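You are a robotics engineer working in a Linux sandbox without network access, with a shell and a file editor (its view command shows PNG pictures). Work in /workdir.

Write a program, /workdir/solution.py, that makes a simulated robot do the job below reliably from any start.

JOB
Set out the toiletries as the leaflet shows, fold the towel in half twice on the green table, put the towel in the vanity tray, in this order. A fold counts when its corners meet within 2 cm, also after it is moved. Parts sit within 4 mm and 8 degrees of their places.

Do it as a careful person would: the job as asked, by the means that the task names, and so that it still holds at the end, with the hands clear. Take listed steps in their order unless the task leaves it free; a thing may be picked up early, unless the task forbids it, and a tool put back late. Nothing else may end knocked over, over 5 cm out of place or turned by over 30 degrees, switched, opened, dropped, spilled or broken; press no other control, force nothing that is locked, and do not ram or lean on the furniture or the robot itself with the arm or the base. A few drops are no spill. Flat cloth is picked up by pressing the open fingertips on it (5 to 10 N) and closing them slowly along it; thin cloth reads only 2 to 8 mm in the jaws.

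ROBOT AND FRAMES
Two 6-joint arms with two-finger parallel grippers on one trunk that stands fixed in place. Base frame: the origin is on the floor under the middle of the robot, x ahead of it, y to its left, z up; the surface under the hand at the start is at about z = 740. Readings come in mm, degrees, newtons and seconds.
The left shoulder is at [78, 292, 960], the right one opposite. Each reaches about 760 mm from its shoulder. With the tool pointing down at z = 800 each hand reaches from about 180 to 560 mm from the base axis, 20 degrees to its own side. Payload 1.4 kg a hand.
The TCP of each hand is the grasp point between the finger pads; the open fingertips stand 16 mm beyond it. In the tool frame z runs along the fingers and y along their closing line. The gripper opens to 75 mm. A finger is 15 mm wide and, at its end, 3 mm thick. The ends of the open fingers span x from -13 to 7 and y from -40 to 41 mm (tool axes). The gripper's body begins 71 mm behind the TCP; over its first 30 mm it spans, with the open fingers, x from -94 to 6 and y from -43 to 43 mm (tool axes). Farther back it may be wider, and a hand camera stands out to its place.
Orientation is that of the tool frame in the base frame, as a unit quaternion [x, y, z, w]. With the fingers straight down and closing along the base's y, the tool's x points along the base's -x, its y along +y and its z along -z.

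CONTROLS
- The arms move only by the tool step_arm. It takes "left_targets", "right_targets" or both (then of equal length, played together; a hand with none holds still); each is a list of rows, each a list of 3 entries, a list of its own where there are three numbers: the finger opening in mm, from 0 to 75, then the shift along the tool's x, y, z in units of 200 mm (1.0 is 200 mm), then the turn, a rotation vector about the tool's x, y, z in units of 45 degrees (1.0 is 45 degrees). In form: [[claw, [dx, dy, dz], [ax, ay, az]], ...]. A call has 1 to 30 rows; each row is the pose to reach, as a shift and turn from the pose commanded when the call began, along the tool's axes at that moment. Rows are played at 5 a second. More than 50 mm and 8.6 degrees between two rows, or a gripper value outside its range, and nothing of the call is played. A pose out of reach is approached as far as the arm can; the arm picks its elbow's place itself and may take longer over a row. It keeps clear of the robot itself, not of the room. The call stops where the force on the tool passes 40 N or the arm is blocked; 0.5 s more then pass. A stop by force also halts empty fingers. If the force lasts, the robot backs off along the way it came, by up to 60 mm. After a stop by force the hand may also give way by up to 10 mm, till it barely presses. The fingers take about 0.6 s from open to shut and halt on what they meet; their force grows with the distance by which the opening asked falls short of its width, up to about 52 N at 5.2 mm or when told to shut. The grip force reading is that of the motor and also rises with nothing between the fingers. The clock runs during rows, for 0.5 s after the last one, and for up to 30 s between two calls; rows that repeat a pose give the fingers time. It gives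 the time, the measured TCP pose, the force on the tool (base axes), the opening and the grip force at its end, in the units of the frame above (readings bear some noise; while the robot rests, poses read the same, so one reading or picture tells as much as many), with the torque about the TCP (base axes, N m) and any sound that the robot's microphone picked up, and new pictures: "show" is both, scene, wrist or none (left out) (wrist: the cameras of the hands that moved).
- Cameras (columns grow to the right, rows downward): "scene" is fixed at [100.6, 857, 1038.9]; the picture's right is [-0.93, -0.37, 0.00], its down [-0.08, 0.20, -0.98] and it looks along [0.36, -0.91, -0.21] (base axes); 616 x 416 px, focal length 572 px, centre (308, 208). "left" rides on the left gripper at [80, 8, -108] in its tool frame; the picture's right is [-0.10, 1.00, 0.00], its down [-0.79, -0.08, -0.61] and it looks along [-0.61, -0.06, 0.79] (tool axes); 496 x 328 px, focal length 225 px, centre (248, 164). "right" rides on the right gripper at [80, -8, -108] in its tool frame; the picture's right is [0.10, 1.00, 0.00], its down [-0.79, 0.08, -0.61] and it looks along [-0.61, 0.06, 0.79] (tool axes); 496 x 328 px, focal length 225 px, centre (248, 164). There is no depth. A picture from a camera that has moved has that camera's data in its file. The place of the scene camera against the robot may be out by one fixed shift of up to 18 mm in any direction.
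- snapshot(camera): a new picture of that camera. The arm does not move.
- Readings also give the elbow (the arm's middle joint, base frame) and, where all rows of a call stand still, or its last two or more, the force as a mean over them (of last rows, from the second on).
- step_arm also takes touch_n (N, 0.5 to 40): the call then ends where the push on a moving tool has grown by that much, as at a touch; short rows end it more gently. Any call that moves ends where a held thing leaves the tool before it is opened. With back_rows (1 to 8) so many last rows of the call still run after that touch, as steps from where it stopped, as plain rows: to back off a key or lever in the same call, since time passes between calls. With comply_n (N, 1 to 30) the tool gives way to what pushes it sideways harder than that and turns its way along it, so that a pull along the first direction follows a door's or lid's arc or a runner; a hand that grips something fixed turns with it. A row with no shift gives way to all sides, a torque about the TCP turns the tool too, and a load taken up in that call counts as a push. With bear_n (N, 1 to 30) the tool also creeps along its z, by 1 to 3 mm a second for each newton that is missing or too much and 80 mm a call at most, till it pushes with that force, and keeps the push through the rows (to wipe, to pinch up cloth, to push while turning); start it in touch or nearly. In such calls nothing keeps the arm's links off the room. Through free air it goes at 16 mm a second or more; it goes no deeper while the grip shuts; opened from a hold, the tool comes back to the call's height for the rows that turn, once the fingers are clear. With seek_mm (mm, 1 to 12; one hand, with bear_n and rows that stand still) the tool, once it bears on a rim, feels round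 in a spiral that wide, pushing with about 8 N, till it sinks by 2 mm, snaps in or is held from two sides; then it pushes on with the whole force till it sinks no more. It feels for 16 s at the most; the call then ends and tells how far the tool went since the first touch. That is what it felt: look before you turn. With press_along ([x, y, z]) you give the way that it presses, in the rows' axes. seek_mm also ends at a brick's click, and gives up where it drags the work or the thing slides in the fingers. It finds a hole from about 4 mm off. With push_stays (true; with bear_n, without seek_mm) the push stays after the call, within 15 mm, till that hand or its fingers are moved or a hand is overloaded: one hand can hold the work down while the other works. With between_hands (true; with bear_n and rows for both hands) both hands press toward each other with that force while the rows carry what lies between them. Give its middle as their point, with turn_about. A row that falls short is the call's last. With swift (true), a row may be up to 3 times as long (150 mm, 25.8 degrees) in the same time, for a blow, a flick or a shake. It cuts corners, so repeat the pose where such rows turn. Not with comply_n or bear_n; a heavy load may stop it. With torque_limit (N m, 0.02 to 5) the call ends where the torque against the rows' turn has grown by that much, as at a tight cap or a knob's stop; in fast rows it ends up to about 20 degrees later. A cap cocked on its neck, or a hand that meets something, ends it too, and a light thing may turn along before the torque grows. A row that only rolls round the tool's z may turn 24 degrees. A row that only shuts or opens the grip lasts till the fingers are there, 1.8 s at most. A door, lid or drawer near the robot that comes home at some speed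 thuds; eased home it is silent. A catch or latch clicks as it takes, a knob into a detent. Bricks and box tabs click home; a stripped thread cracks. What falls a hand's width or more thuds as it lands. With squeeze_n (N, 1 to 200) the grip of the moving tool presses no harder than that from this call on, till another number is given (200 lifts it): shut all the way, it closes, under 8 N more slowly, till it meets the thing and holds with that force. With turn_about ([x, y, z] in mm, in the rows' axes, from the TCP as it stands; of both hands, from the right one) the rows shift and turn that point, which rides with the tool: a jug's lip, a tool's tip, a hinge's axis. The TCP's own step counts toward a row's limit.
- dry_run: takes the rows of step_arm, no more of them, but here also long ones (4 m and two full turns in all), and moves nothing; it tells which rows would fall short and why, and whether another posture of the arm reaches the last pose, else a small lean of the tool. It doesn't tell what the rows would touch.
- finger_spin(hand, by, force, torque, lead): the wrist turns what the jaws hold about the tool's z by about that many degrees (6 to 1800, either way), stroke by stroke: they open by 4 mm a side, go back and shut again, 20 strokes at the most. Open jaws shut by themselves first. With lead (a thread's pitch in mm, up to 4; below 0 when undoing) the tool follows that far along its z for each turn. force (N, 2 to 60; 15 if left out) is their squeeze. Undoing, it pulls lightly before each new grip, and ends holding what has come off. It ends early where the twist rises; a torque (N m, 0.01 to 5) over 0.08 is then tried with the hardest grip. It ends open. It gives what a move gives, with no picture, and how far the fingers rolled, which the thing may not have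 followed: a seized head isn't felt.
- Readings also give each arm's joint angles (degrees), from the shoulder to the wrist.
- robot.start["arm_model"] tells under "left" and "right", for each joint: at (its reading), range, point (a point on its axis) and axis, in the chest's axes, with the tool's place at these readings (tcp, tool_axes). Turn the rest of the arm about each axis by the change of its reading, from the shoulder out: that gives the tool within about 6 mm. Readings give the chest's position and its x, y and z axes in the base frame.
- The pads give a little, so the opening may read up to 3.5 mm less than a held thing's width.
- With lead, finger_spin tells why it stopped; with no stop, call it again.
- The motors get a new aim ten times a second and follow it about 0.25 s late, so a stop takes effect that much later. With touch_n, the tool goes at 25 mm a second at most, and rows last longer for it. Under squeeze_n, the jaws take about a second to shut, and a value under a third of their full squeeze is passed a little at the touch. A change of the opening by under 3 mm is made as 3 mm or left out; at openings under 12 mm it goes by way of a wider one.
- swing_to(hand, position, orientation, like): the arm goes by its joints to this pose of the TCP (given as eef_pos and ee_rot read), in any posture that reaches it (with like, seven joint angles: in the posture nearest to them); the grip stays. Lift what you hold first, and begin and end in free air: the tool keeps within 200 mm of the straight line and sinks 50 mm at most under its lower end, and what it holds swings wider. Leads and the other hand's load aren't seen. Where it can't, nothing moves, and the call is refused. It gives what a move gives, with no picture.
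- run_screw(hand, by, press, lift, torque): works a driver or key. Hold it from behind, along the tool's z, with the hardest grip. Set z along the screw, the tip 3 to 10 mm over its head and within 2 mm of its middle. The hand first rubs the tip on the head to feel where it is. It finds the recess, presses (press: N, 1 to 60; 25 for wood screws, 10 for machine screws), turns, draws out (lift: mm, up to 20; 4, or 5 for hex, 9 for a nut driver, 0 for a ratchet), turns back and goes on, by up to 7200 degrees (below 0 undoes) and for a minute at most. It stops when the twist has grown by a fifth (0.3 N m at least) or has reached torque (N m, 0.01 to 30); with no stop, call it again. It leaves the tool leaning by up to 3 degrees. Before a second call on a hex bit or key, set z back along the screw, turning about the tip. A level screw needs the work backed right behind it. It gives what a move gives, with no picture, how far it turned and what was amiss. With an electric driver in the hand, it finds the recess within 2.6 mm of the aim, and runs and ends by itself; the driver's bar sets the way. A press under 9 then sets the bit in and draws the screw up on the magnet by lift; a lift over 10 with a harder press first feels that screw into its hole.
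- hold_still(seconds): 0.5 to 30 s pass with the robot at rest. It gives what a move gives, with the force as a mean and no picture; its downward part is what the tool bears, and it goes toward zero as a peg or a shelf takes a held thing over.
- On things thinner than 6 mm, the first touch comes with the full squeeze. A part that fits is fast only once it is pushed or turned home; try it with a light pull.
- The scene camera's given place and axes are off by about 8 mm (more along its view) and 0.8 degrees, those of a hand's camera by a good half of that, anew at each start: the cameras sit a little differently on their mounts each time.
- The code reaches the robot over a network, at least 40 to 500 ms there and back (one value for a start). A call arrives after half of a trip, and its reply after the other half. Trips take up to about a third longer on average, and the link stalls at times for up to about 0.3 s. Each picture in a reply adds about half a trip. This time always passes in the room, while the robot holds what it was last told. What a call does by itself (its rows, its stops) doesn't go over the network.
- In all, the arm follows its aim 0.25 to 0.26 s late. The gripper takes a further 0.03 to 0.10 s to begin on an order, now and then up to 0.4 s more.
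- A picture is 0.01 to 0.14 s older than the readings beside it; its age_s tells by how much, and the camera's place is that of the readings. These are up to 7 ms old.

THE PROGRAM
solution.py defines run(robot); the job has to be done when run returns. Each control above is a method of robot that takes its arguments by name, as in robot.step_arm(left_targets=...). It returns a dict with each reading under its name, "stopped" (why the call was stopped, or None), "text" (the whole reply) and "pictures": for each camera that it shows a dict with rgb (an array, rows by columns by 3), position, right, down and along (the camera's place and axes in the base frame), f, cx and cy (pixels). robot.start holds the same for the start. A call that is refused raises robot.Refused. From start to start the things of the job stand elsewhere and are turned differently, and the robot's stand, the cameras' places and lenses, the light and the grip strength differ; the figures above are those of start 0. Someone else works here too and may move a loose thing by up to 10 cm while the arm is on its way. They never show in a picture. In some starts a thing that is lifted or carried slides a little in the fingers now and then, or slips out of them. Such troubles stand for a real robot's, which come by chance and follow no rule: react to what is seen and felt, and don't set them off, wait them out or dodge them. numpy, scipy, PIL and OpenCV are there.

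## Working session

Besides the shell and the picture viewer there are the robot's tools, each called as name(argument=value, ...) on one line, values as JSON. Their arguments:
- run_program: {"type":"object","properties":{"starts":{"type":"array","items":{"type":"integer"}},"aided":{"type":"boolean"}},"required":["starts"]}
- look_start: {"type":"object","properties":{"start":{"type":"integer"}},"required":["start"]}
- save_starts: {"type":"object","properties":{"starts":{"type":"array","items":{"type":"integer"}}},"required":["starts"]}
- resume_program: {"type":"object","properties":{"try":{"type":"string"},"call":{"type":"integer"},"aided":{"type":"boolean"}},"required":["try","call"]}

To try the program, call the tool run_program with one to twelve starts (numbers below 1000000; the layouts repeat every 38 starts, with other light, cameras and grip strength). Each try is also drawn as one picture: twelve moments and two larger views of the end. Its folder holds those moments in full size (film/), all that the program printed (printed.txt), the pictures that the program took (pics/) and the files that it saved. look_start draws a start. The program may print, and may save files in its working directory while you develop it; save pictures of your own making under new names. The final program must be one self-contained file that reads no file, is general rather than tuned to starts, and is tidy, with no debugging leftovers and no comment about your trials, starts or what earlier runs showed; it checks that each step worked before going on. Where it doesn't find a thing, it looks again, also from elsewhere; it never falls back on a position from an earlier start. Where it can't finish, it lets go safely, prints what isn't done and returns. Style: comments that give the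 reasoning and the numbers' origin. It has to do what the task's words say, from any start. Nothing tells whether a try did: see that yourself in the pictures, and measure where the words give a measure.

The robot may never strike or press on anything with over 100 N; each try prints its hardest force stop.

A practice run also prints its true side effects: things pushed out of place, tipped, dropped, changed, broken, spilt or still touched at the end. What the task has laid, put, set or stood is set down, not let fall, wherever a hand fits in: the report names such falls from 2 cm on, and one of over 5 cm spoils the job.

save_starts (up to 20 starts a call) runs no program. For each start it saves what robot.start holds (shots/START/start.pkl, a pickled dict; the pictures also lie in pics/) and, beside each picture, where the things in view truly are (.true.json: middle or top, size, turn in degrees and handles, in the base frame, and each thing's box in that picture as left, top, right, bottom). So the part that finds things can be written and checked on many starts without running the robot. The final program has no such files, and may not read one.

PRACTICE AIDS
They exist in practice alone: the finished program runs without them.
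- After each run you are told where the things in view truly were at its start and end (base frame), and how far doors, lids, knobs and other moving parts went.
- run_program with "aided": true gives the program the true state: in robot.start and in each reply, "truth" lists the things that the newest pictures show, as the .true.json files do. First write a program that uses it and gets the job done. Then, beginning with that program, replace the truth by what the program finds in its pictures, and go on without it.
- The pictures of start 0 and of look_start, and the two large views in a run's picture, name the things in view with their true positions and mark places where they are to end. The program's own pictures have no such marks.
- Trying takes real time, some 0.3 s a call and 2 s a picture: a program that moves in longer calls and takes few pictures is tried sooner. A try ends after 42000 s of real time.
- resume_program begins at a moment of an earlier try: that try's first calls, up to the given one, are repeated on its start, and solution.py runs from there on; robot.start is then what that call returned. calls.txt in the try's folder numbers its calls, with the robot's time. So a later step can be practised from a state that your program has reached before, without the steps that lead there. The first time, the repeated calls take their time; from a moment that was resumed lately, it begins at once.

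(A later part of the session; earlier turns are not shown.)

```bash
cd /workdir && cat src/20_view.py src/40_room.py
```

```text
# ---------------------------------------------------------------- pictures

def camera_axes(picture):
    return turn(turn_of(np.c_[picture["right"], picture["down"], picture["along"]]))


def log_colour(rgb):
    """log(red / green) and log(blue / green): these hardly change in a shadow."""
    logs = np.log(cv2.GaussianBlur(rgb.astype(np.float32), (0, 0), 0.8) + 3)
    return logs[..., 0] - logs[..., 1], logs[..., 2] - logs[..., 1]


def table_colour(rgb):
    """The table's colour in one camera. All colours are measured against it,
    which takes out the cast of that camera and of the light."""
    red, blue = log_colour(rgb)
    green = (red + blue < -0.18) & (red < 0.04) & (red > -0.4) & (blue > -0.45) & (rgb[..., 1] > 45)
    return np.array([np.median(red[green]), np.median(blue[green])]) if green.any() else np.array([-0.19, -0.17])


class View:
    """One hand picture with the calibrated pose of its camera."""

    def __init__(self, arm, picture):
        self.arm, self.opening = arm, arm.opening
        self.f, self.middle = picture["f"], np.array([picture["cx"], picture["cy"]]) - 0.5
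        self.size = np.array(picture["rgb"].shape[1::-1])
        self.rgb = picture["rgb"] * np.exp([-arm.white[0], 0, -arm.white[1]]).astype(np.float32)
        self.light = self.rgb.mean(2)
        self.red, self.blue = log_colour(self.rgb)
        # The picture's own pose is given more finely than the joint readings.
        R = camera_axes(picture) @ arm.eye_axes.T
        read_p, read_R = arm.chain(arm.q)[:2]
        miss = np.r_[picture["position"] - R @ arm.eye - read_p[0], turn_of(R @ read_R[0].T)]
        self.q = arm.q + np.linalg.solve(arm.jacobian(arm.q)[0], miss) + arm.slack
        self.place()

    def place(self):
        """Work out the camera's pose and what its own hand hides, by the present calibration."""
        self.eye, self.axes = self.arm.camera(*self.arm.pose(self.q))
        finger = np.array([(7, 0, 15), (7, 3, 15), (-6, 0, 16), (6, 24, -60), (6, 28, -72), (6, 19, -45),
                           (6, 0, -72), (-94, 0, -58), (-94, 24, -72)], float)
        parts = [(finger + [0, self.opening / 2, 0]) * [1, side, 1] for side in (-1, 1)]
        parts.append(grid([-94.0, 6.0], [-45.0, 45.0], [-100.0, -63.0]).reshape(-1, 3))
        hand = np.zeros(self.light.shape, np.uint8)
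        for part in parts:
            cv2.fillConvexPoly(hand, cv2.convexHull(np.rint(self.project(part, *self.arm.mount())).astype(np.int32)), 1)
        self.free = cv2.dilate(hand, np.ones((5, 5), np.uint8)) == 0

    def project(self, points, eye=None, axes=None):
        local = (points - self.eye) @ self.axes if eye is None else (points - eye) @ axes
        return local[..., :2] / np.maximum(local[..., 2:], 1) * self.f + self.middle

    def rays(self, pixels):
        return at((pixels - self.middle) / self.f, 1.0) @ self.axes.T

    def hit(self, pixels, z):
        """Where the pixels' rays meet the level z."""
        rays = self.rays(pixels)
        return self.eye + rays * ((z - self.eye[2]) / np.minimum(rays[..., 2:], -1e-3))

    def sample(self, image, points):
        """What an image of this view shows at points in the room (0 outside the picture)."""
        return pick(image, self.project(points))

    def table(self):
        return self.free & (self.red < 0.11) & (self.red + self.blue < 0.16) & (self.light > 14)

    def wood(self):
        return self.free & (self.red > 0.37) & (self.blue < -0.08)


def pick(image, pixels):
    columns, rows = np.reshape(pixels, (-1, 2)).T
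    return ndimage.map_coordinates(np.asarray(image, np.float32), [rows, columns], order=1).reshape(pixels.shape[:-1])


def strongest(slopes, offsets):
    """For each row of slopes across an edge: where it peaks, to a fraction of a step, and how high."""
    rows, i = np.arange(len(slopes)), slopes[:, 1:-1].argmax(1) + 1
    before, peak, after = slopes[rows, i - 1], slopes[rows, i], slopes[rows, i + 1]
    fraction = np.clip(0.5 * (before - after) / (before - 2 * peak + after - 1e-9), -0.5, 0.5)
    proper = (peak >= np.maximum(before, after)) & (np.minimum(before, after) > 0)
    return offsets[i] + fraction * (offsets[1] - offsets[0]), peak * proper


# ---------------------------------------------------------------- the room

CRUISE = 900.0  # a hand at this height passes over everything on the table but the leaflet
NO_LOAD = np.zeros((0, 4))


class Chart:
    """A grid of square cells on the level, for maps."""

    def __init__(self, low, high, step):
        self.low, self.step = np.array(low[:2], float), step
        self.cells = grid(np.arange(low[0], high[0], step), np.arange(low[1], high[1], step))

    def read(self, image, points):
        return pick(image, ((points[..., :2] - self.low) / self.step)[..., ::-1])

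    def hull(self, mask):
        corners = cv2.convexHull(np.argwhere(mask)[:, ::-1].astype(np.int32))
        return cv2.fillConvexPoly(np.zeros(mask.shape, np.uint8), corners, 1) > 0

    def depth(self, mask):
        """How far each cell lies inside the mask; below zero outside."""
        return (ndimage.distance_transform_edt(mask) - ndimage.distance_transform_edt(~mask)
                + np.where(mask, -0.5, 0.5)) * self.step


def largest(mask):
    labels = ndimage.label(mask)[0]
    return labels == np.bincount(labels.ravel(), minlength=2)[1:].argmax() + 1


class Room:
    """Where the table is, what stands on it, and how the hands get about without meeting anything."""

    def __init__(self, body, tray, views):
        self.body, self.tray = body, tray
        self.chart = Chart([-400, -850], [1300, 1300], 5.0)
        self.green = self.seen = 0
        self.things = {}  # name: balls (x, y, z, radius)
        self.add(views)
        for arm in body.arms:  # look on toward the table's ends, as far as the way is known to be free
            for swung in (-20, -45, -70, -95):
                q = PARKED + [swung, 0, 0, 0, 0, 0]
                p, R = arm.pose(q)
                if self.clearance(arm, p, R) < 20 or self.chart.read(self.table, p - 250 * R[:, 0]) < 0:
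                    break
                body.swing({arm: q})
                views.append(body.look(arm))
                self.add(views[-1:])

    def add(self, views):
        chart, cells = self.chart, at(self.chart.cells, TABLE_Z)
        for view in views:
            green = ndimage.binary_opening(view.table() & (np.hypot(view.red, view.blue) < 0.12), iterations=2)
            self.green = self.green + (view.sample(green, cells) > 0.5)
            self.seen = self.seen + (view.sample(view.free, cells) > 0.5)
        own = self.tray.to_own(cells)[..., :2]
        tray = (np.abs(own) < TRAY_HALF + 4).all(-1)
        top = largest((self.green > 0) | tray)
        top = chart.hull(top & (self.green >= np.maximum(2, 0.8 * self.seen)))
        # Behind the tray, whatever hides the table is the leaflet's stand. Beyond the table there may be
        # walls, except on the robot's side.
        stand = top & (own[..., 0] > TRAY_HALF[0] + 4) & (self.green < np.maximum(1, 0.25 * self.seen))
        stand = ndimage.binary_opening(stand, np.ones((9, 9)))
        shoulders = np.min([norm(chart.cells - arm.base[:2]) for arm in self.body.arms], 0) < 130
        self.air, self.stand = chart.depth(chart.hull(top | shoulders)), chart.depth(stand)
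        self.table = chart.depth(top & ~stand)
        self.place_tray(self.tray)

    def place_tray(self, tray):
        beside = (np.abs(tray.to_own(at(self.chart.cells, 0.0))[..., :2]) > TRAY_HALF + 4).any(-1)
        self.tray, self.bare = tray, self.chart.depth((self.table > 0) & beside)

    def follow_tray(self, views):
        """The tray is loose. Take over a new place for it if a picture fits that clearly better."""
        tray, fits = self.tray, []
        for view in views:
            _, x, y, yaw = spot_tray(view)
            guess = Tray(x, y, tray.yaw + wrap(yaw - tray.yaw, 90))
            guess.filled = tray.filled
            fits += [TrayFit(view, tray, True, 0.3), TrayFit(view, guess, False, 0.3)]
        shifts = [norm(fit.tray().to_room(SEATS) - tray.to_room(SEATS)).max() for fit in fits]
        shift, fit = max(zip(shifts, fits), key=lambda pair: pair[1].count * (1.4 if pair[0] < 6 else 1))
        note("tray", [fit.count for fit in fits], np.array(shifts))  #dbg
        if shift >= 6 and fit.count > 60:
            self.place_tray(fit.tray())

    def clearance(self, arm, p, R, gap=OPEN, ignore=(), load=NO_LOAD):
        """For each pose, how far the hand and its load stay from everything. The fingers may touch table and tray."""
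        balls = np.r_[hand_balls(gap), load]
        centres, radii = p[..., None, :] + balls[:, :3] @ np.swapaxes(R, -1, -2), balls[:, 3]
        beside = norm(np.maximum(np.abs(self.tray.to_own(centres)) - [*TRAY_HALF, TRAY_TOP], 0))
        ground = np.minimum(beside, centres[..., 2] - TABLE_Z)
        stand = -self.chart.read(self.stand, centres - 0.4 * (centres[..., 2:] - TABLE_Z) * self.tray.axes[:, 0])  # it leans back
        room = np.minimum.reduce([self.chart.read(self.air, centres), stand, np.where(radii > 12, ground, np.inf)])
        other = placed_balls(self.body.left if arm is self.body.right else self.body.right)
        return (np.minimum(room, self.distance(centres, ignore, arms=other)) - radii).min(-1)

    def distance(self, points, ignore, **more):
        """From each point to the nearest of the things."""
        balls = np.concatenate([NO_LOAD] + [b for name, b in dict(self.things, **more).items() if name not in ignore])
        return (norm(points[..., None, :] - balls[:, :3]) - balls[:, 3]).min(-1, initial=np.inf)

    def best_pose(self, arm, p, R, cost, gap=OPEN, ignore=(), margin=8.0, elbow=0.0):
        """The index of the cheapest of these poses that is clear and in reach with the elbow bent so far, or None."""
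        p = np.broadcast_to(p, (len(R), 3))
        order = np.argsort(cost)
        for some in np.array_split(order, len(order) // 60 + 1):
            some = some[self.clearance(arm, p[some], R[some], gap, ignore) > margin]
            if len(some):
                q, reached = arm.solve(p[some], R[some], margin=5.0)
                for index in some[reached & (q[:, 2] > elbow)]:
                    return index
        return None

    def travel(self, arm, p, R, heights=(CRUISE, CRUISE + 60), **what):
        """Go to a pose: up, across at the lowest of the heights at which the way is clear, and down."""
        here, goal = arm.pose(), arm.solve(p, R)[0]
        far = norm((here[0] - p)[:2]) > 30 or norm(turn_of(here[1].T @ R)) > 20
        for height in heights:
            ends = [arm.solve(at(place, height), axes, q)[0] if far and place[2] < height else q
                    for place, axes, q in ((*here, arm.q), (p, R, goal))]
            way = np.linspace(*ends, 30)[2:-2]
            if self.clearance(arm, *arm.pose(way), arm.gap, **what).min() > 8 and arm.elbow_room(way).min() > 4:
                break
        if norm(arm.pose(ends[0])[0] - here[0]) > 8:
            self.body.move(arm, arm.pose(ends[0]))
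        self.body.swing({arm: np.array([ends[1], goal])})

    def look_at(self, arm, point, distance, side=0.0):
        """Take a picture of a point from as steeply above as the arm reaches, `side` degrees to the left of that."""
        yaw, pitch, lean, share = grid(np.arange(-45, 46, 15), np.arange(-15, 61, 5), [0, 0.5, 1],
                                       [0.8, 0.9, 1, 1.2]).reshape(-1, 4).T
        R = tool(bearing(point - arm.base) + yaw, pitch, -side * lean)
        # The line of sight through the middle of the strip that the fingers leave free: 17 degrees off the tool's z.
        p = point - apply(R, arm.mount()[0] + distance * share[:, None] * [-0.29, 0.0, 0.96])
        cost = np.abs(pitch + 12) + 0.7 * np.abs(yaw) + 80 * np.abs(share - 1) + (2 * abs(side) + 1) * (1 - lean)
        best = self.best_pose(arm, p, R, cost + 1e3 * (p[:, 2] < TABLE_Z + 60), arm.gap, margin=15.0)
        if best is None:
            return None
        self.travel(arm, p[best], R[best])
        return self.body.look(arm)

    def look(self, spot):
        """Two pictures of a spot, from either side, by the nearer hand."""
        arm = min(self.body.arms, key=lambda arm: norm(arm.base - spot))
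        self.make_way(arm)
        if arm.gap:  # shut fingers hide least
            self.body.move(arm, (at(arm.pose()[0], max(CRUISE, arm.pose()[0][2])), arm.pose()[1]))
            self.body.grip(arm, 0)
        return list(filter(None, (self.look_at(arm, spot, 340, side) for side in (-15, 15))))

    def make_way(self, arm):
        self.park(*[other for other in self.body.arms if other is not arm])

    def park(self, *arms):
        """Draw the hands in, swung as far to their own sides as there is room."""
        for arm in arms:
            q = PARKED + np.outer(np.arange(-30, 21, 5), [1, 0, 0, 0, 0, 0])
            p, R = arm.pose(q)
            best = np.minimum(self.clearance(arm, p, R), 30).argmax()
            if np.abs(arm.q - q[best]).max() > 3:
                self.travel(arm, p[best], R[best])


def placed_balls(arm):
    """Balls that fill out a hand and its forearm where they are now."""
    (p, R), joints, balls = arm.pose(), arm.chain(arm.q)[2][0], hand_balls(arm.gap)
    balls = balls[(balls[:, 3] > 10) | (balls[:, 2] > 0)]
    return np.r_[np.c_[p + balls[:, :3] @ R.T, balls[:, 3] + 15], np.c_[np.linspace(joints[2], joints[3], 5), [65] * 5]]
```

```bash
cd /workdir && cat src/55_setout.py
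```

```text
# ---------------------------------------------------------------- setting out the toiletries

PAD = np.array([0.0, 0.0, 10.0])  # the point between the pads that is put on an item's axis (tool axes)
PITCHES, SPINS = np.arange(-120, 121, 5.0), np.arange(0, 360, 15.0)
GRASPS = np.array([tool(SPINS, pitch) for pitch in PITCHES])
SEARCH_SPOTS = [[-190, 10], [-190, 260], [-150, -220], [-20, 280], [50, -60], [-120, 480]]  # all round the tray, in its frame
SQUEEZE = 22.0  # keeps an item from swivelling between the pads, and does not dent the carton


class Toiletries:
    """Puts the five items into their wells, in the leaflet's order."""

    def __init__(self, room, views):
        self.room, self.body = room, room.body
        leaflet = [(Bottle, "lotion"), (Bottle, "mouthwash"), (Bottle, "bath gel"), (Carton, "dental kit"), (Soap, "soap")]
        self.items = [kind(name, seat) for (kind, name), seat in zip(leaflet, SEATS)]
        missing = [item for item in self.items if not item.find(room, views)]
        self.chart_items()
        for item in missing:
            self.search(item)

    def chart_items(self):
        found = [item for item in self.items if item.foot is not None]
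        self.room.things = {item.name: item.balls(item.foot, item.axes) for item in found}
        self.room.tray.filled = [item.seat for item in found if self.off_seat(item) < 20]

    def off_seat(self, item):
        """How far the item's foot or top is from where it belongs."""
        miss = item.foot - self.room.tray.to_room(item.seat)
        return max(norm(miss), norm(miss + item.height * (item.axes[:, 2] - UP)))

    def search(self, item, views=()):
        """Look where the item was last or seemed to be, and then all over the table, until it shows."""
        room, views, done = self.room, list(views), []
        spots = list(room.tray.to_room(at(SEARCH_SPOTS, TABLE_Z)))
        if item.foot is not None:
            spots = [at(item.foot, TABLE_Z)] + sorted(spots, key=lambda spot: norm(spot - item.foot))
        while spots:
            fresh = item.hunch is not None and all(norm(item.hunch - spot) > 50 for spot in done)
            done.append(item.hunch if fresh else spots.pop(0))
            views += room.look(done[-1])
            if item.find(room, views):
                break
        else:
            if not item.find(room, views, SURE):
                raise Failure("the %s was not found" % item.name)
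        self.chart_items()

    def take_stock(self, doubted):
        """Look afresh at the tray and find these items. Returns all that are not in their wells."""
        room = self.room
        views = room.look(room.tray.to_room([-65, -45, TRAY_TOP]))
        room.follow_tray(views)
        for item in [item for item in doubted if not self.in_well(item, views)]:
            score, foot, axes = item.fit(views, room.tray.to_room(item.seat + 3 * UP), room.tray.axes, [5, 5, 4, 10, 10, 6], 14)
            note("   leaning %.2f" % score, foot - room.tray.to_room(item.seat), axes[:, 2])  #dbg
            if score > 1.35 * SURE:  # it leans on the rim
                item.foot, item.axes = foot, axes
            else:
                self.search(item, views)
        self.chart_items()
        return [item for item in self.items if self.off_seat(item) > 0.1]

    def in_well(self, item, views, sure=SURE):
        """Whether the item shows upright in its well."""
        tray = self.room.tray
        seat = tray.to_room(item.seat)
        score, foot, axes = item.fit(views, seat, tray.axes, [2, 2, 0.3, 0, 0, 4])
        if score > sure and norm(foot - seat) > item.leeway:  # the picture's own well may be the better mark
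            foot = foot + at(seat, TRAY_TOP) - self.mouth(item, views)
        note("at well", item.name, "%.2f" % score, np.array(item.parts), foot - seat, "truth", -off_truth(tray, item, tray.to_room(item.seat), tray.axes))  #dbg
        if score < sure or norm(foot - seat) > item.leeway:
            return False
        item.foot, item.axes = seat, tray.axes
        return True

    def grasp(self, item, foot, axes, grasps):
        """Hand poses for grasps given in the item's frame."""
        R = axes @ grasps
        p = foot + item.hold * axes[:, 2] - R @ PAD
        lowest = (p[..., 2:] + R[..., 2, :] @ np.array([[7, 0, TIP], [-13, 0, TIP]]).T).min(-1)
        # The fingertips stay off the ground, and off the part of the item that goes into the well.
        floor = self.room.tray.ground(foot + item.hold * axes[:, 2]) + 1 + (TRAY_TOP - item.seat[2] + 2) * max(axes[2, 2], 0)
        return p + np.maximum(floor - lowest, 0)[..., None] * UP, R

    def costs(self, arm, item, foot, axes):
        """What each grasp costs on the item in this pose; infinite where it is not possible."""
        p, R = self.grasp(item, foot, axes, GRASPS)
        aside = np.abs(wrap(bearing(R[..., 1]) - 90 - bearing(p - arm.base)))
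        slant = np.degrees(np.arccos(np.clip(-R[..., 2, 2], -1, 1)))
        uneven = np.abs(R[..., 2, 1])  # how far from level the fingers close
        worth = (uneven < 0.15 + 0.3 * axes[2, 2]) & (aside < 110) & (slant < 62) & (norm(p - arm.base) < 760)
        costs = np.full(worth.shape, np.inf)
        if worth.any():
            clear = self.room.clearance(arm, p[worth], R[worth], 2 * item.half[1] + 18, [item.name, "arms"])
            sight = np.linspace(p[worth] + R[worth] @ arm.eye, foot + 15 * UP, 12)
            hidden = np.clip(8 - self.room.distance(sight, [item.name]).min(0), 0, 20)
            costs[worth] = np.where(clear > 3, 3 * np.maximum(14 - clear, 0) + 3 * hidden, np.inf)
        for lift in (0, 45):
            possible = np.isfinite(costs)
            if possible.any():  # an arm that is nearly straight cannot be placed finely
                q, reached = arm.solve(p[possible] + lift * UP, R[possible], margin=4.0)
                cramped = 0.3 * np.maximum(50 - arm.elbow_room(q), 0)
                costs[possible] += np.where(reached, 0.02 * np.maximum(68 - q[:, 2], 0) ** 2 + cramped, np.inf)
        return costs + 0.3 * slant + 0.002 * aside ** 2 + 40 * uneven

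    def stages(self, item):
        """Poses in which to set the item down for a new grip: first upright, then as it lies but turned."""
        room, chart = self.room, self.room.chart
        bay = room.tray.to_room(at(grid([-80, -15, 50], [-15, 75]).reshape(-1, 2), TRAY_FLOOR))
        near = at([arm.base + reach * heading(yaw) for arm in self.body.arms for reach in (300, 380, 460)
                   for yaw in range(-45, 46, 15)], TABLE_Z)
        free = np.minimum(room.bare, chart.depth(room.green > 0.6 * room.seen))  # and not on the towel
        free = np.minimum(chart.read(free, near), room.distance(near + 15 * UP, [item.name]))
        near = sorted(near[free > 45], key=lambda place: norm(place - item.foot))[:9:2]
        yield [(place, room.tray.axes) for place in [*bay, *near]]
        if item.axes[2, 2] < 0.3:
            lift = np.abs(item.axes[2]) @ item.half * UP
            yield [(place + lift - item.half[2] * axes[:, 2], axes)
                   for place in [bay[0], *near] for axes in turn(np.outer(SPINS[::3], UP)) @ item.axes]

    def plan(self, item, away_from=None):
        """The next move: item, arm, grasp, and the pose in which to set it down. That is its well if one grasp
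        suits both ends, or else the stage from which the way on is cheapest. None if there is no way."""
        tray = self.room.tray

        def tables(foot, axes):
            return np.array([self.costs(arm, item, foot, axes) for arm in self.body.arms])

        def stop(foot, axes, costs, onward):
            """What it costs from here on, over [arm, pitch, spin] and the item's turn on arrival in steps of the spins."""
            return np.stack([np.roll(costs, -step, 2) for step in range(len(SPINS))], -1) + onward, foot, axes

        def stage(foot, axes, ways_on):
            costs = tables(foot, axes)
            onward = [(np.roll(costs, -step, 2) + ways_on).min() for step in range(len(SPINS))]
            return stop(foot, axes, costs, onward + only_every(90) + 30)

        def only_every(degrees):
            return np.where(item.round | (SPINS % degrees == 0), 0, np.inf)

        seat, here = tray.to_room(item.seat), tables(item.foot, item.axes)
        stops = [stop(seat, tray.axes, tables(seat, tray.axes) + only_every(90), only_every(180))]
        for poses in self.stages(item):
            ways_on = np.min([costs.min(-1) for costs, _, _ in stops], 0)
            if away_from or (here + ways_on).min() > 75:
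                stops += [stage(*pose, ways_on) for pose in poses]
        stops = [(here[..., None] + costs + (np.inf if away_from and norm(goal - away_from.foot) < 130 else 0)
                  + (500 if away_from and goal is seat else 0), goal, axes) for costs, goal, axes in stops]
        costs, goal, axes = min(stops, key=lambda stop: stop[0].min())
        if costs.min() >= 500:
            return None
        arm, pitch, spin, step = np.unravel_index(costs.argmin(), costs.shape)
        note("plan", item.name, self.body.arms[arm].name, "pitch", PITCHES[pitch], "yaws", wrap(SPINS[spin] + bearing(item.axes[:, 0])), wrap(SPINS[spin] + SPINS[step]), "cost", costs.min(), "direct" if goal is seat else tray.to_own(goal), "" if axes[2, 2] > 0.5 else axes[:, 2])  #dbg
        return item, self.body.arms[arm], GRASPS[pitch, spin], goal, axes @ turn(SPINS[step] * UP)

    def hover(self, arm, item, grasp):
        """Bring the open hand over the item, drawn back or tilted as far as needed to see all of it, and look."""
        p, R = self.grasp(item, item.foot, item.axes, grasp)
        back, tilt = grid([0, 30, 60, 90], [0, 10, 20, 30, 40]).reshape(-1, 2).T
        p, R = at(p, TABLE_Z + 125) + np.outer(back, unit(at(R[:, 0], 0.0))), R @ turn(np.outer(tilt, [0, 1, 0]))
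        eye, axes = arm.camera(p, R)
        ends = np.array([((item.foot + end * item.axes[:, 2] - eye)[:, None] @ axes)[:, 0] for end in (0, item.height)])
        cut_off = ((ends[..., 1] - item.radius) / ends[..., 2]).min(0) < -0.68  # the picture's upper edge
        self.room.make_way(arm)
        best = self.room.best_pose(arm, p, R, back + 4 * tilt + 500 * cut_off, item.width(grasp) + 18, margin=4.0) or 0
        self.room.travel(arm, p[best], R[best])
        self.body.grip(arm, item.width(grasp) + 18)
        return self.body.look(arm)

    def pick_up(self, arm, item, grasp, views):
        """Grip the item. Returns its pose in the tool's frame."""
        body, tray, axes, width = self.body, self.room.tray, item.axes, item.width(grasp)
        if not item.rest(tray, views, item.foot, item.axes):
            raise Failure("the %s is no longer where it was" % item.name)
        p, R = self.grasp(item, item.foot, axes if item.round else item.axes, grasp)
        body.move(arm, (p + 55 * UP, R), (p + 4 * UP, R), speed=90)
        body.nudge(arm, PAD, p + R @ PAD)
        # With a second view from between the fingers, its place against the hand needs no known height.
        views.append(body.look(arm))
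        if np.median(views[1].light[views[1].free]) < 12:  # the camera is right over the robot's own base
            views.pop()
        score, foot, axes = item.fit(views, item.foot, item.axes, [4, 4, 3 * len(views) - 3, 0, 0, 4], 12, by_colour=0)
        note("  near score", item.fit(views[-1:], foot, axes, [1, 1, 1, 0, 0, 1], 4, by_colour=0)[0])  #dbg
        if item.fit(views[-1:], foot, axes, [1, 1, 1, 0, 0, 1], 4, by_colour=0)[0] < SURE:
            raise Failure("the %s is not between the fingers" % item.name)
        body.grip(arm, 0, squeeze_n=SQUEEZE)
        body.grip(arm, 0, rows=2)
        note("gripped", item.name, "%.2f" % score, arm.opening, width, "hand off", (arm.pose()[0] - p) @ R, "item", foot - item.foot)  #dbg
        if not -5 < arm.opening - width < 3:
            raise Failure("the %s was not gripped" % item.name)
        p, R = arm.pose()
        foot, axes = (foot - p) @ R, R.T @ axes
        held = (foot + item.hold * axes[:, 2]) * [1, 0, 1]  # the pads centre the item and bring its axis into their plane
        axes = align(axes[:, 2], unit(axes[:, 2] * [1, 0, 1])) @ axes
        return held - item.hold * axes[:, 2], axes

    @staticmethod
    def hand_for(held, foot, R, axis=UP):
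        """The hand's pose, near the axes R, that brings the held item's foot there and its axis this way."""
        R = align(R @ held[1][:, 2], axis) @ R
        return foot - R @ held[0], R

    @staticmethod
    def in_hand(view, item, held):
        """How the item sits in the fingers now. It may have slid down, or swivelled about the pads."""
        p, R = view.arm.pose(view.q)
        foot, axes, pad = p + R @ held[0], R @ held[1], p + R @ PAD
        results = [item.fit([view], foot, axes, [0.8, 0.8, 0.6, 0.5, 0.5, 0.5], by_colour=0)]
        guesses = [(0, 0), (6, 0), (12, 0), (19, 0), (0, -7), (0, 7)]
        if results[0][0] < 1.2 * SURE:
            guesses += [(0, side * swivel) for side in (-1, 1) for swivel in range(14, 50, 7)]
        for slide, swivel in guesses:
            swung = turn(swivel * R[:, 1])
            results.append(item.fit([view], pad + swung @ (foot - pad) - slide * UP, swung @ axes,
                                    [1.2, 1.2, 2, 0.5, 0.5, 0.5], by_colour=0))
        # One picture can mislead, so a change has to fit it clearly better.
        favour = [1.12] + [0.9 if swivel else 1.0 for _, swivel in guesses]
        best = np.argmax([result[0] for result in results] * np.array(favour))
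        note("in hand", np.array([r[0] for r in results]), results[best][1] - foot, np.degrees(results[best][2][:2, 2] - axes[:2, 2]), "SLID" if best else "")  #dbg
        _, foot, axes = results[best]
        return (foot - p) @ R, R.T @ axes

    def mouth(self, item, views):
        """Where the item's well opens, as this hand must reckon it. A view tells the direction five times
        better than the distance."""
        tray, weights, total = self.room.tray, 0, 0
        for view in views:
            fit = max((TrayFit(view, tray, near, 0.3) for near in (True, False)), key=lambda fit: fit.count)
            point = fit.to_room(at(item.seat, TRAY_TOP))
            note("  mouth", fit.count, fit.wells, fit.fair, point - tray.to_room(at(item.seat, TRAY_TOP)))  #dbg
            if fit.fair:
                weight = np.eye(3) - 0.96 * np.outer(*[unit(point - view.eye)] * 2)
                weights, total = weights + weight, total + weight @ point
        if not np.any(weights):
            raise Failure("the tray is no longer where it was")
        return np.linalg.solve(weights, total)

    def insert(self, arm, item, held, R):
        """Stand the held item in its well. There is 1.4 mm of play, about what the camera and the arm are good for,
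        so each touch on the rim rules out one place and the likeliest that is left comes next."""
        body, depth = self.body, TRAY_TOP - item.seat[2]
        views = [body.look(arm)]
        held = self.in_hand(views[0], item, held)
        body.move(arm, self.hand_for(held, self.mouth(item, views) + 14 * UP, R), speed=50)
        views.append(body.look(arm))
        mouth = self.mouth(item, views)
        offsets = grid(np.arange(-8, 8.1, 0.5), np.arange(-4, 4.1, 0.5)).reshape(-1, 2)
        places = mouth + offsets @ [np.cross(R[:, 1], UP), at(R[:, 1], 0.0)]
        odds = (1 + norm((offsets - [0.8, 0]) / [2.5, 1.3]) ** 2) ** -2
        rim = mouth[2]
        for _ in range(9):
            held = self.in_hand(views[-1], item, held)
            note("  off truth", off_truth(self.room.tray, item, arm.pose()[0] + arm.pose()[1] @ held[0] - mouth + self.room.tray.to_room(at(item.seat, TRAY_TOP)), arm.pose()[1] @ held[1]))  #dbg
            if not item.round:
                R = turn(wrap(self.room.tray.yaw - bearing(R @ held[1][:, 0]), 180) * UP) @ R
            aim = places[odds.argmax()]
            p, R = self.hand_for(held, aim, R)
            body.move(arm, (p + 14 * UP, R), (p + 9 * UP, R), speed=30)
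            for height in (5.5, 3.5, 3, 2.5, 2):
                miss = body.nudge(arm, held[0], aim + height * UP) - aim
                note("    nudge", miss)  #dbg
                if miss[2] < 5 and norm(miss[:2]) < 0.7:
                    break
            note("  try", offsets[odds.argmax()], "J3 %d" % arm.q[2])  #dbg
            foot = body.lower(arm, held[0], aim - depth * UP)
            rim = max(rim, foot[2])
            if foot[2] < min(rim, mouth[2] + 3) - 0.6 * depth:
                return
            odds *= 1 - 0.8 * np.exp(-(norm((places - foot)[:, :2]) / 1.5) ** 4)
            body.move(arm, (p + 14 * UP, R), speed=40)
            views.append(body.look(arm))
        raise Failure("the %s does not go into its well" % item.name)

    def set_down(self, arm, p, R):
        self.body.move(arm, (p + 10 * UP, R), speed=60)
        self.body.lower(arm, PAD, p + R @ PAD - 3 * UP)

    def carry(self, arm, item, held, p, R):
        """Take the held item to a pose, as low as the way allows: it may slip out."""
        heights = max(p[2], self.hand_for(held, (TRAY_TOP + 22) * UP, R)[0][2]) + np.array([0, 30, 60, 85])
        self.room.travel(arm, p, R, heights, ignore=[item.name], load=item.balls(*held))
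        if arm.opening < 15:
            raise Slipped("the %s has slipped out" % item.name)

    def release(self, arm):
        p, R = arm.pose()
        self.body.move(arm, (p, R))  # takes off the pressure, which would push the freed hand down
        self.body.grip(arm, min(arm.opening + 18, OPEN), rows=2)
        self.body.move(arm, (at(p, max(p[2], TABLE_Z + 130)), R), speed=100)

    def next_move(self, item):
        """A move of the item or, if it has fallen against others, of one of those."""
        others = [other for other in self.items if self.off_seat(other) > 25 and 0 < norm(other.foot - item.foot) < 130]
        move = self.plan(item)
        for other in sorted(others, key=lambda other: norm(other.foot - item.foot - item.hold * item.axes[:, 2])):
            move = move or self.plan(other, away_from=item)
        if not move:
            raise Failure("the %s cannot be brought to its well" % item.name)
        return move

    def bring(self, item, arm, grasp, goal, axes):
        """Make a move. True if the item then stands in its well."""
        to_well = norm(goal - self.room.tray.to_room(item.seat)) < 1
        views = [self.hover(arm, item, grasp)]
        if self.off_seat(item) < 25 and self.in_well(item, views):  # the look from afar has erred
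            return True
        try:
            held = self.pick_up(arm, item, grasp, views)
            taken = arm.pose()
            try:
                p, R = self.hand_for(held, at(goal, TRAY_TOP + 28), axes @ grasp, axes[:, 2])
                self.carry(arm, item, held, p, R)
                if to_well:
                    self.insert(arm, item, held, R)
                else:
                    self.set_down(arm, *self.hand_for(self.in_hand(self.body.look(arm), item, held), goal, R, axes[:, 2]))
            except Failure:
                if arm.opening > 15:  # still in the hand: back to where it stood
                    self.carry(arm, item, held, taken[0] + 25 * UP, taken[1])
                    self.set_down(arm, *taken)
                else:
                    item.foot = at(arm.pose()[0], TABLE_Z)
                raise
        finally:
            self.release(arm)
        item.foot, item.axes = goal, axes
        views = [self.body.look(arm)]  # the hand's shadow dulls the item now
        if not (self.in_well(item, views, 0.6 * SURE) if to_well else item.rest(self.room.tray, views, goal, axes)):
            raise Failure("the %s is not where it was put" % item.name)
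        self.chart_items()
        return to_well

    def set_out(self, astray=None):
        """Bring the items to their wells, until a look at the tray shows them all there."""
        astray, troubles = list(self.items if astray is None else astray), 0
        for _ in range(30):
            if not astray:
                return
            try:
                if self.bring(*self.next_move(astray[0])):
                    astray = astray[1:] or self.take_stock(self.items)
            except Failure as trouble:  #dbg
                note("TROUBLE", trouble)  #dbg
                troubles += 1  #dbg
                if troubles > 8: raise  #dbg
                astray = self.take_stock([item for item in self.items if item not in astray[1:]])  #dbg
            except Failure:
                troubles += 1
                if troubles > 8:
                    raise
                astray = self.take_stock([item for item in self.items if item not in astray[1:]])
        raise Failure("the %s does not stay in its well" % astray[0].name)
```

```bash
cd /workdir && cat src/60_towel.py
```

```text
# ---------------------------------------------------------------- the towel

SIZE = np.array([395.0, 277.0])
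CLOTH = 5.0  # its thickness
PINCH = np.array([2.0, 0.0, 16.0])  # where the shut fingertips meet the table (tool axes)
TAB = 32.0  # so much of an edge is taken between the fingers
JAWS = 50.0  # their opening for that
HEM = 22.0  # an edge is held this far from its corners


def strain(arm, points, nearest, farthest):
    """A cost for working outside these distances from the shoulder."""
    radius = norm((points - arm.base)[..., :2])
    return np.maximum(nearest - radius, 0) ** 2 / 100 + np.maximum(radius - farthest, 0) ** 2 / 400


class Outline:
    """The towel as seen from above: what no picture shows to be bare table."""

    def __init__(self, room, views, around):
        self.views, self.chart = views, Chart(around[:2] - 420, around[:2] + 420, 2.0)
        cells = at(self.chart.cells, TABLE_Z + CLOTH)
        seen = sum(view.sample(view.free, cells) > 0.9 for view in views)
        bare = sum(view.sample(view.table(), cells) > 0.5 for view in views)
        rest = (bare <= 0.3 * seen) & (room.chart.read(room.bare, cells) > 3)
        self.mask = largest(ndimage.binary_opening(rest & (seen > 0), np.ones((13, 13))))
        self.mask = ndimage.binary_dilation(self.mask, iterations=30,
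                                            mask=ndimage.binary_opening(rest & (seen > 0), iterations=1))
        self.mask = ndimage.binary_fill_holes(self.mask)
        self.unseen = cells[ndimage.binary_dilation(self.mask, iterations=2) & rest & (seen < 2)]
        self.points = cells[self.mask]
        self.middle = self.points.mean(0)
        self.cover = len(self.points) * self.chart.step ** 2 / SIZE.prod()
        ring = max(cv2.findContours(self.mask.astype(np.uint8), cv2.RETR_EXTERNAL, cv2.CHAIN_APPROX_NONE)[0], key=len)
        ring = ndimage.gaussian_filter1d(cells[ring[:, 0, 1], ring[:, 0, 0]], 1.2, axis=0, mode="wrap")
        way = np.r_[0, np.cumsum(norm(np.diff(ring, axis=0)))]
        # The rim runs anticlockwise in steps of 4 mm.
        self.rim = rim = between(ring, np.interp(np.arange(0, way[-1], 4), way, np.arange(len(way))))
        self.normals = np.cross(unit(np.roll(rim, -2, 0) - np.roll(rim, 2, 0)), UP)
        self.bends = wrap(bearing(np.roll(rim, -9, 0) - np.roll(rim, -2, 0))
                          - bearing(np.roll(rim, 2, 0) - np.roll(rim, 9, 0)))

    def frame(self, size):
        """The rectangle of this size that holds the outline and shares most edge with it: corners, anticlockwise
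        and starting with a long side."""
        shifts, best = np.arange(-120, 121, 2.0), []
        for yaw in np.arange(0, 180, 1.5):
            axes = turn(yaw * UP)[:, :2]
            own = ((self.rim - self.middle) @ axes)[..., None] - shifts
            out = np.abs(own) - size[:, None] / 2
            facing = np.sign(own) * (self.normals @ axes)[..., None] > 0.96
            score = (facing / (1 + (out / 6) ** 2) - np.clip(out - 6, 0, 20) / 10).sum(0) - 0.1 * np.abs(shifts)
            best.append((score.max(1).sum(), yaw, *shifts[score.argmax(1)]))
        _, yaw, *shift = max(best)
        return self.middle + (shift + size / 2 * [[-1, -1], [1, -1], [1, 1], [-1, 1]]) @ turn(yaw * UP)[:, :2].T


def sharpen_corner(view, corner, inward, z=TABLE_Z + CLOTH / 2):
    """Where a square corner of cloth on the bare table lies, from a guess of it and of its diagonal's bearing."""
    cloth = cv2.GaussianBlur(view.free * (1 - 2 * view.table().astype(np.float32)), (0, 0), 1.0)
    leg = grid(np.arange(8, 60, 6), [-5, -3, -1, 1, 3, 5]).reshape(-1, 2)
    probes, signs = at(np.r_[leg, leg[:, ::-1]], 0.0), np.tile(np.sign(leg[:, 1]), 2)
    for step, count in ((2.5, 20), (0.6, 5)):
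        places = at(corner[:2] + grid(*[step * np.arange(-count, count + 1)] * 2).reshape(-1, 2), z)
        yaws = inward + step * np.arange(-6, 7, 2)
        scores = view.sample(cloth, places[:, None, None] + probes @ turn(np.outer(45 - yaws, UP))) @ signs
        i, j = np.unravel_index(scores.argmax(), scores.shape)
        corner, inward = places[i], yaws[j]
    note("  corner", view.arm.name, corner, inward, scores.max() / len(signs))  #dbg
    return corner if scores.max() > 0.5 * len(signs) else None


class Hold:
    """One or both hands on an edge of the towel. They are led by a point on the line through their fingertips and
    by the bearing `inward`, across that line, in which the cloth lay from it at first."""

    def __init__(self, room, places, *stations):
        """`places` tells how far to the left of the point each arm grips. Of the two ways in which a hand can be
        turned, it takes the one that suits all stations (point, inward)."""
        self.room, self.body, self.places = room, room.body, places
        self.pitches = {arm: None for arm in places}
        self.turns = {arm: min((90, -90), key=lambda side: max(
            abs(wrap(inward + side - bearing(point + left * heading(inward + 90) - arm.base))) for point, inward in stations))
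            for arm, left in places.items()}

    def pose(self, arm, point, inward, tilt=0.0, gap=0.0):
        """The arm's pose. A tilt toward `inward` only bends the cloth, while any other turn twists it."""
        first = self.pitches[arm] is None
        off, pitch, lean = grid([-16, -8, 0, 8, 16], np.arange(-20, 56, 5),
                                [0] if first else np.arange(-56, 57, 8)).reshape(-1, 3).T
        R = turn(np.outer(-tilt - lean, heading(inward + 90))) @ tool(inward + self.turns[arm] + off, pitch)
        p = point + self.places[arm] * heading(inward + 90) - R @ PINCH
        cost = 2 * np.abs(off) + 0.6 * np.abs(lean) + (0.7 * np.abs(pitch) if first else 1.5 * np.abs(pitch - self.pitches[arm]))
        best = self.room.best_pose(arm, p, R, cost, gap, ["arms"], margin=5.0, elbow=45 if point[2] < TABLE_Z + 70 else 0)
        if best is None:
            raise Failure("a part of the towel is out of reach")
        self.pitch = pitch[best]
        self.info = (off[best], pitch[best], lean[best])  #dbg
        return p[best], R[best]

    def hover(self, point, inward):
        """Open the hands over the edge, with the inner fingers over the line, and look."""
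        for arm in self.places:
            p, R = self.pose(arm, at(point - JAWS / 2 * heading(inward), TABLE_Z), inward, gap=JAWS)
            self.room.travel(arm, p + 75 * UP, R)
            self.body.grip(arm, JAWS, squeeze_n=200)
        return [self.body.look(arm) for arm in self.places]

    def pinch(self, point, inward, press=5.0, drag=0.0):
        """The inner finger holds the cloth down while the outer one sweeps the edge up against it."""
        body, way = self.body, heading(inward)
        poses = {}
        for arm in self.places:
            poses[arm] = self.pose(arm, at(point, TABLE_Z + 2), inward, gap=JAWS)
            self.pitches[arm] = self.pitch
        body.move_all({arm: [(p - JAWS / 2 * way + z * UP, R) for z in (35, 0)] for arm, (p, R) in poses.items()}, speed=70)
        for arm in poses: note("  down", arm.name, (arm.pose()[0] - poses[arm][0] + JAWS / 2 * way) @ turn(inward * UP), "pitch", self.pitches[arm], "J3", arm.q[2], arm.force)  #dbg
        try:
            body.move_all({arm: [(p - (JAWS / 2 - 3) * way, R, JAWS), (p + drag * way, R, 0)] for arm, (p, R) in poses.items()},
                          speed=12, press=press)
        except Slipped:  # the cloth gives way between the pads as it rises
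            for arm in poses:
                body.grip(arm, 0, rows=3, press=press)
        for arm in poses: note("  pinch", arm.name, (arm.pose()[0] - poses[arm][0]) @ turn(inward * UP), "gap", arm.opening, arm.force)  #dbg
        self.check()

    def check(self):
        if min(arm.opening for arm in self.places) < 1:
            raise Slipped("the towel is not in the fingers")

    def lead(self, stations, speed=100.0):
        """Go through (point, inward) or (point, inward, tilt)."""
        self.body.move_all({arm: [self.pose(arm, *station) for station in stations] for arm in self.places}, speed)
        for arm in self.places: note("  led", arm.name, (arm.pose()[0] - self.pose(arm, *stations[-1])[0]) @ turn(stations[-1][1] * UP), np.array(self.info), "gap", arm.opening)  #dbg
        self.check()

    def let_go(self, outward):
        """Open toward the side on which the edge is to fall, and rise."""
        poses = {arm: arm.pose() for arm in self.places}
        self.body.move_all({arm: [(p + 4 * UP + 12 * heading(outward), R, 24), (p + 22 * UP + 25 * heading(outward), R, JAWS)]
                            for arm, (p, R) in poses.items()}, speed=25)
        self.body.move_all({arm: [(p + 85 * UP + 25 * heading(outward), R)] for arm, (p, R) in poses.items()})


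class Towel:
    def __init__(self, room):
        self.room, self.body, self.arm = room, room.body, room.body.left
        hidden = (room.bare > 10) & (room.seen > 1) & (room.green <= 0.2 * room.seen)
        self.middle = at(room.chart.cells.reshape(-1, 2)[room.chart.depth(hidden).argmax()], TABLE_Z)
        x, y, yaw = grid(np.arange(-220, -40, 10), np.arange(340, 640, 10), np.arange(-50, 31, 5)).reshape(-1, 3).T
        places, yaw = room.tray.to_room(at(np.c_[x, y], TABLE_Z)), yaw + room.tray.yaw
        strip = at(np.array([[0, 1], [0, -1], [1, -1], [1, 1]]) * SIZE[::-1] / 2, 0.0)
        corners = places[:, None] + strip @ turn(np.outer(-yaw, UP))
        cost = (2 * self.off_table(corners, 45) + strain(self.body.left, corners, 280, 450).sum(1)
                + strain(self.body.right, corners[:, 1:3], 280, np.array([440, 520])).sum(1))
        self.site = places[cost.argmin()], yaw[cost.argmin()]  # the middle of the folded towel's open edge, and its inward
        note("site", self.site[0], self.site[1], room.tray.to_own(self.site[0]), cost.min())  #dbg

    def survey(self, distance=430):
        self.room.make_way(self.arm)
        if self.arm.gap:
            self.body.grip(self.arm, 0)
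        views = list(filter(None, (self.room.look_at(self.arm, self.middle, distance, side) for side in (-14, 14))))
        for _ in range(3):
            outline = Outline(self.room, views, self.middle)
            if len(outline.unseen) < 30:
                break
            spot = outline.unseen[norm(outline.unseen - outline.middle).argmax()]
            views += filter(None, [self.room.look_at(self.arm, (spot + outline.middle) / 2, distance)])
        self.middle = outline.middle
        shot(self.room, outline)  #dbg
        return outline

    def off_table(self, corners, margin):
        marks = np.concatenate([corners, (corners + np.roll(corners, 1, -2)) / 2], -2)
        return (np.maximum(margin - self.room.chart.read(self.room.bare, marks), 0) ** 2 / 80).sum(-1)

    def awkwardness(self, corners):
        """For the two long sides of rectangles: how hard it is for both hands to take them by their ends."""
        left, right = corners[..., ::2, :], corners[..., 1::2, :]
        askew = wrap(bearing(left - right) - 90 - self.site[1])
        return strain(self.body.left, left, 250, 470) + strain(self.body.right, right, 250, 530) + askew ** 2 / 200

    def misplacement(self, corners):
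        """How badly rectangles lie: off the bare table, or where the arms work poorly."""
        return self.off_table(corners, 30) + 12 * np.sqrt(9 + self.awkwardness(corners).min(-1)) - 36

    def best_stroke(self, outline, corners, tired):
        """The straight stroke (from, to) that promises to open most of what the outline lacks of its frame."""
        ways, middle = heading(np.arange(0, 360, 15.0)), outline.middle
        lack = np.maximum((corners @ ways.T).max(0) - (outline.rim @ ways.T).max(0) - 6, 0)
        ends = (outline.rim @ ways.T).argmax(0)
        sharp = ndimage.maximum_filter1d(outline.bends, 5, mode="wrap")[ends] > 75
        inner = outline.points[outline.chart.depth(outline.mask)[outline.mask] > 20]
        inner = inner[self.within_reach(inner)]
        ahead, aside = (inner - middle) @ ways.T, (inner - middle) @ np.cross(ways, UP).T
        which = np.tile(np.repeat(np.arange(len(ways)), 5), 2)
        start = inner[np.repeat(np.r_[ahead.argmax(0), (ahead - np.abs(aside)).argmax(0)], 5)]
        way = heading(bearing(start - middle) + np.tile([-50, -25, 0, 25, 50], 2 * len(ways)))
        pushed = np.maximum((outline.rim @ way.T).max(0) - (start * way).sum(1) - 50, 0)
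        centre, turned, unrolled = np.tile(middle, (len(start), 1)), np.zeros(len(start)), 0.0
        best = (-np.inf, None, None)
        for length in np.arange(20, 341, 20.0):
            # A sheet dragged at one point turns as a body would whose radius of gyration is 130 mm.
            lever = start + (length - 10) * way - centre
            spin = np.cross(lever, 20 * way) / (130 ** 2 + norm(lever)[:, None] ** 2)
            shift = 20 * way - np.cross(spin, lever)
            centre, turned = centre + shift, turned + np.degrees(spin[:, 2])
            # What is tucked under at the trailing side sticks to the table and unrolls at half the speed.
            outward = heading(bearing(ways) + turned[:, None])
            moves = shift[:, None] + np.cross(spin[:, None], 180 * outward)
            back = -(moves * outward).sum(2)
            unrolled = unrolled + back / 2 * (back > 0.8 * norm(moves))
            gain = np.minimum(lack, np.maximum(unrolled - 15, 0)).sum(1) / 4
            gain += np.minimum(lack[which], length / 2) * np.where(sharp[which], 1.0, 0.2) * (pushed < 20)
            gain *= np.prod([1 - 0.7 * np.maximum(way @ old, 0) ** 8 for old in tired] or [1], 0)
            after = centre[:, None] + (corners - middle) @ turn(turned[:, None] * UP).transpose(0, 2, 1)
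            worth = gain - 0.5 * self.misplacement(after) - 0.2 * pushed - 0.02 * length
            worth[~self.within_reach(start + length * way)] = -np.inf
            i = worth.argmax()
            if worth[i] > best[0]:
                best = worth[i], start[i], start[i] + length * way[i]
                why = gain[i], self.misplacement(corners), self.misplacement(after)[i], pushed[i], turned[i]  #dbg
        note("stroke", np.array(why), "lack", lack.max())  #dbg
        return best[0] + 0.5 * self.misplacement(corners), best[1], best[2]

    def within_reach(self, points):
        radius = norm((points - self.arm.base)[..., :2])
        return (radius > 210) & (radius < 630) & (self.room.chart.read(self.room.bare, points) > 30)

    def spread(self):
        """Stroke the towel until it lies flat with a long side in reach. Returns that side's left and right end."""
        tired, before = [], 0.0
        for _ in range(18):
            outline = self.survey()
            corners = outline.frame(SIZE)
            for a, b in zip(corners, np.roll(corners, 1, 0)): mark(a, (255, 255, 255), to=b)  #dbg
            flat = norm(corners[:, None] - outline.rim).min(1).max() < 16 and outline.cover > 0.93
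            tired = tired[-3:] if outline.cover < before + 0.03 and not flat else []
            worth, start, end = self.best_stroke(outline, corners, tired)
            ends = corners.reshape(2, 2, 3)[self.awkwardness(corners).argmin()]
            if flat and worth < 5 and self.room.chart.read(self.room.bare, ends).min() > 18:
                return ends
            mark(start, (0, 255, 255), "%.0f" % worth, to=end)  #dbg
            self.stroke(start, end)
            tired, before = tired + [unit(end - start)], outline.cover
            self.middle = corners.mean(0) + 0.7 * (end - start)
        raise Failure("the towel could not be spread out")

    def stroke(self, start, end):
        """Lay the fingertips lightly on the cloth and take it along."""
        arm, gap, poses = self.arm, 26.0, []
        off, pitch = grid(np.arange(-45, 46, 7.5), np.arange(0, 76, 4)).reshape(-1, 2).T
        R = tool(bearing((start + end) / 2 - arm.base) + off, pitch)
        for point in at(np.linspace(start, end, 3), TABLE_Z + 3):
            best = self.room.best_pose(arm, point - R @ PINCH, R, 0.5 * pitch + np.abs(off), gap, margin=6.0)
            if best is None:
                raise Failure("a part of the towel is out of reach")
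            poses.append((point - R[best] @ PINCH, R[best]))
        p, R = poses[0]
        self.room.travel(arm, p + 90 * UP, R)
        self.body.move(arm, (p + 60 * UP, R, gap), (p, R), speed=90)
        self.body.move(arm, *poses[1:], speed=90, press=2.0)
        p, R = arm.pose()
        self.body.move(arm, (at(p, TABLE_Z + 120), R))

    def first_fold(self, ends):
        """Hang the towel from both hands by a long side, lay its lower half down away from the robot, and bring
        the upper half back over it."""
        body, (site, ahead) = self.body, self.site

        def line(left, right):
            inward = bearing(left - right) - 90
            return at((left + right) / 2, TABLE_Z) + TAB * heading(inward), inward

        def corners_in(views, ends):
            ends = [sharpen_corner(view, end, line(*ends)[1] + side) for view, end, side in zip(views, ends, (-45, 45))]
            if ends[0] is None or ends[1] is None or abs(norm(ends[0] - ends[1]) - SIZE[0]) > 15:
                raise Failure("the towel's corners are not where they should be")
            return ends

        def over(point, inward, *steps):
            return [(point + forth * heading(inward) + up * UP, inward) for forth, up in steps]

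        span, hang, half = SIZE[0] / 2 - HEM, SIZE[1] - TAB, SIZE[1] / 2
        hold = Hold(self.room, {body.left: span, body.right: -span}, line(*ends), self.site)
        taken = line(*corners_in(hold.hover(*line(*ends)), ends))
        tw(self, "hover")  #dbg
        hold.pinch(*taken)
        tw(self, "pinched", "scene", "left", "right")  #dbg
        hold.lead(over(*taken, (5, 40), (40, 150), (40, hang + 25)))
        tw(self, "hanging", "scene")  #dbg
        sweep = np.linspace(0, 1, 4)[1:]
        hold.lead([(taken[0] + part * (site - 25 * heading(ahead) - taken[0]) + (hang + 25) * UP,
                    taken[1] + part * wrap(ahead - taken[1])) for part in sweep])
        hold.lead(over(site, ahead, (0, hang - 2), (35, hang - 20), (half + 25, hang - half - 10)), speed=70)
        tw(self, "half laid", "scene")  #dbg
        arc = [(half - (half - TAB) * np.sin(a), 8 + 0.85 * (half - TAB) * np.cos(a)) for a in np.radians([0, 25, 50])]
        hold.lead(over(site, ahead, *arc), speed=70)
        lower = site + np.outer([0.5, -0.5], SIZE[0] * heading(ahead + 90))
        goal = line(*corners_in([body.look(arm) for arm in body.arms], lower))
        tw(self, "coming back", "scene")  #dbg
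        hold.lead(over(*goal, (8, 35), (0, 10)), speed=40)
        tw(self, "down", "scene", "left", "right")  #dbg
        hold.let_go(goal[1] + 180)
        tw(self, "FOLD1", "scene", "left", "right")  #dbg

    def second_fold(self, corners):
        """Turn the strip's left end over onto its right end."""
        ends = sorted([corners[1:3].mean(0), corners[::3].mean(0)], key=lambda end: -self.room.tray.to_own(end)[1])
        inward, (start, end) = bearing(ends[1] - ends[0]), at(ends, TABLE_Z)
        way, radius = heading(inward), SIZE[0] / 2 - TAB
        hold = Hold(self.room, {self.arm: 0.0}, (start, inward), (end, inward))
        hold.hover(start + TAB * way, inward)
        hold.pinch(start + TAB * way, inward)
        tw(self, "pinched", "scene", "left")  #dbg
        arc = [((start + end) / 2 - radius * np.cos(a) * way + (5 * a + 0.9 * radius * np.sin(a)) * UP, inward)
               for a in np.radians(np.arange(20, 181, 20))]
        hold.lead(arc[:5], speed=70)
        tw(self, "top", "scene", "left")  #dbg
        hold.lead(arc[5:], speed=70)
        tw(self, "down", "scene", "left")  #dbg
        hold.let_go(inward)
        tw(self, "FOLD2", "scene", "left")  #dbg
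        self.middle = end - SIZE[0] / 4 * way
```

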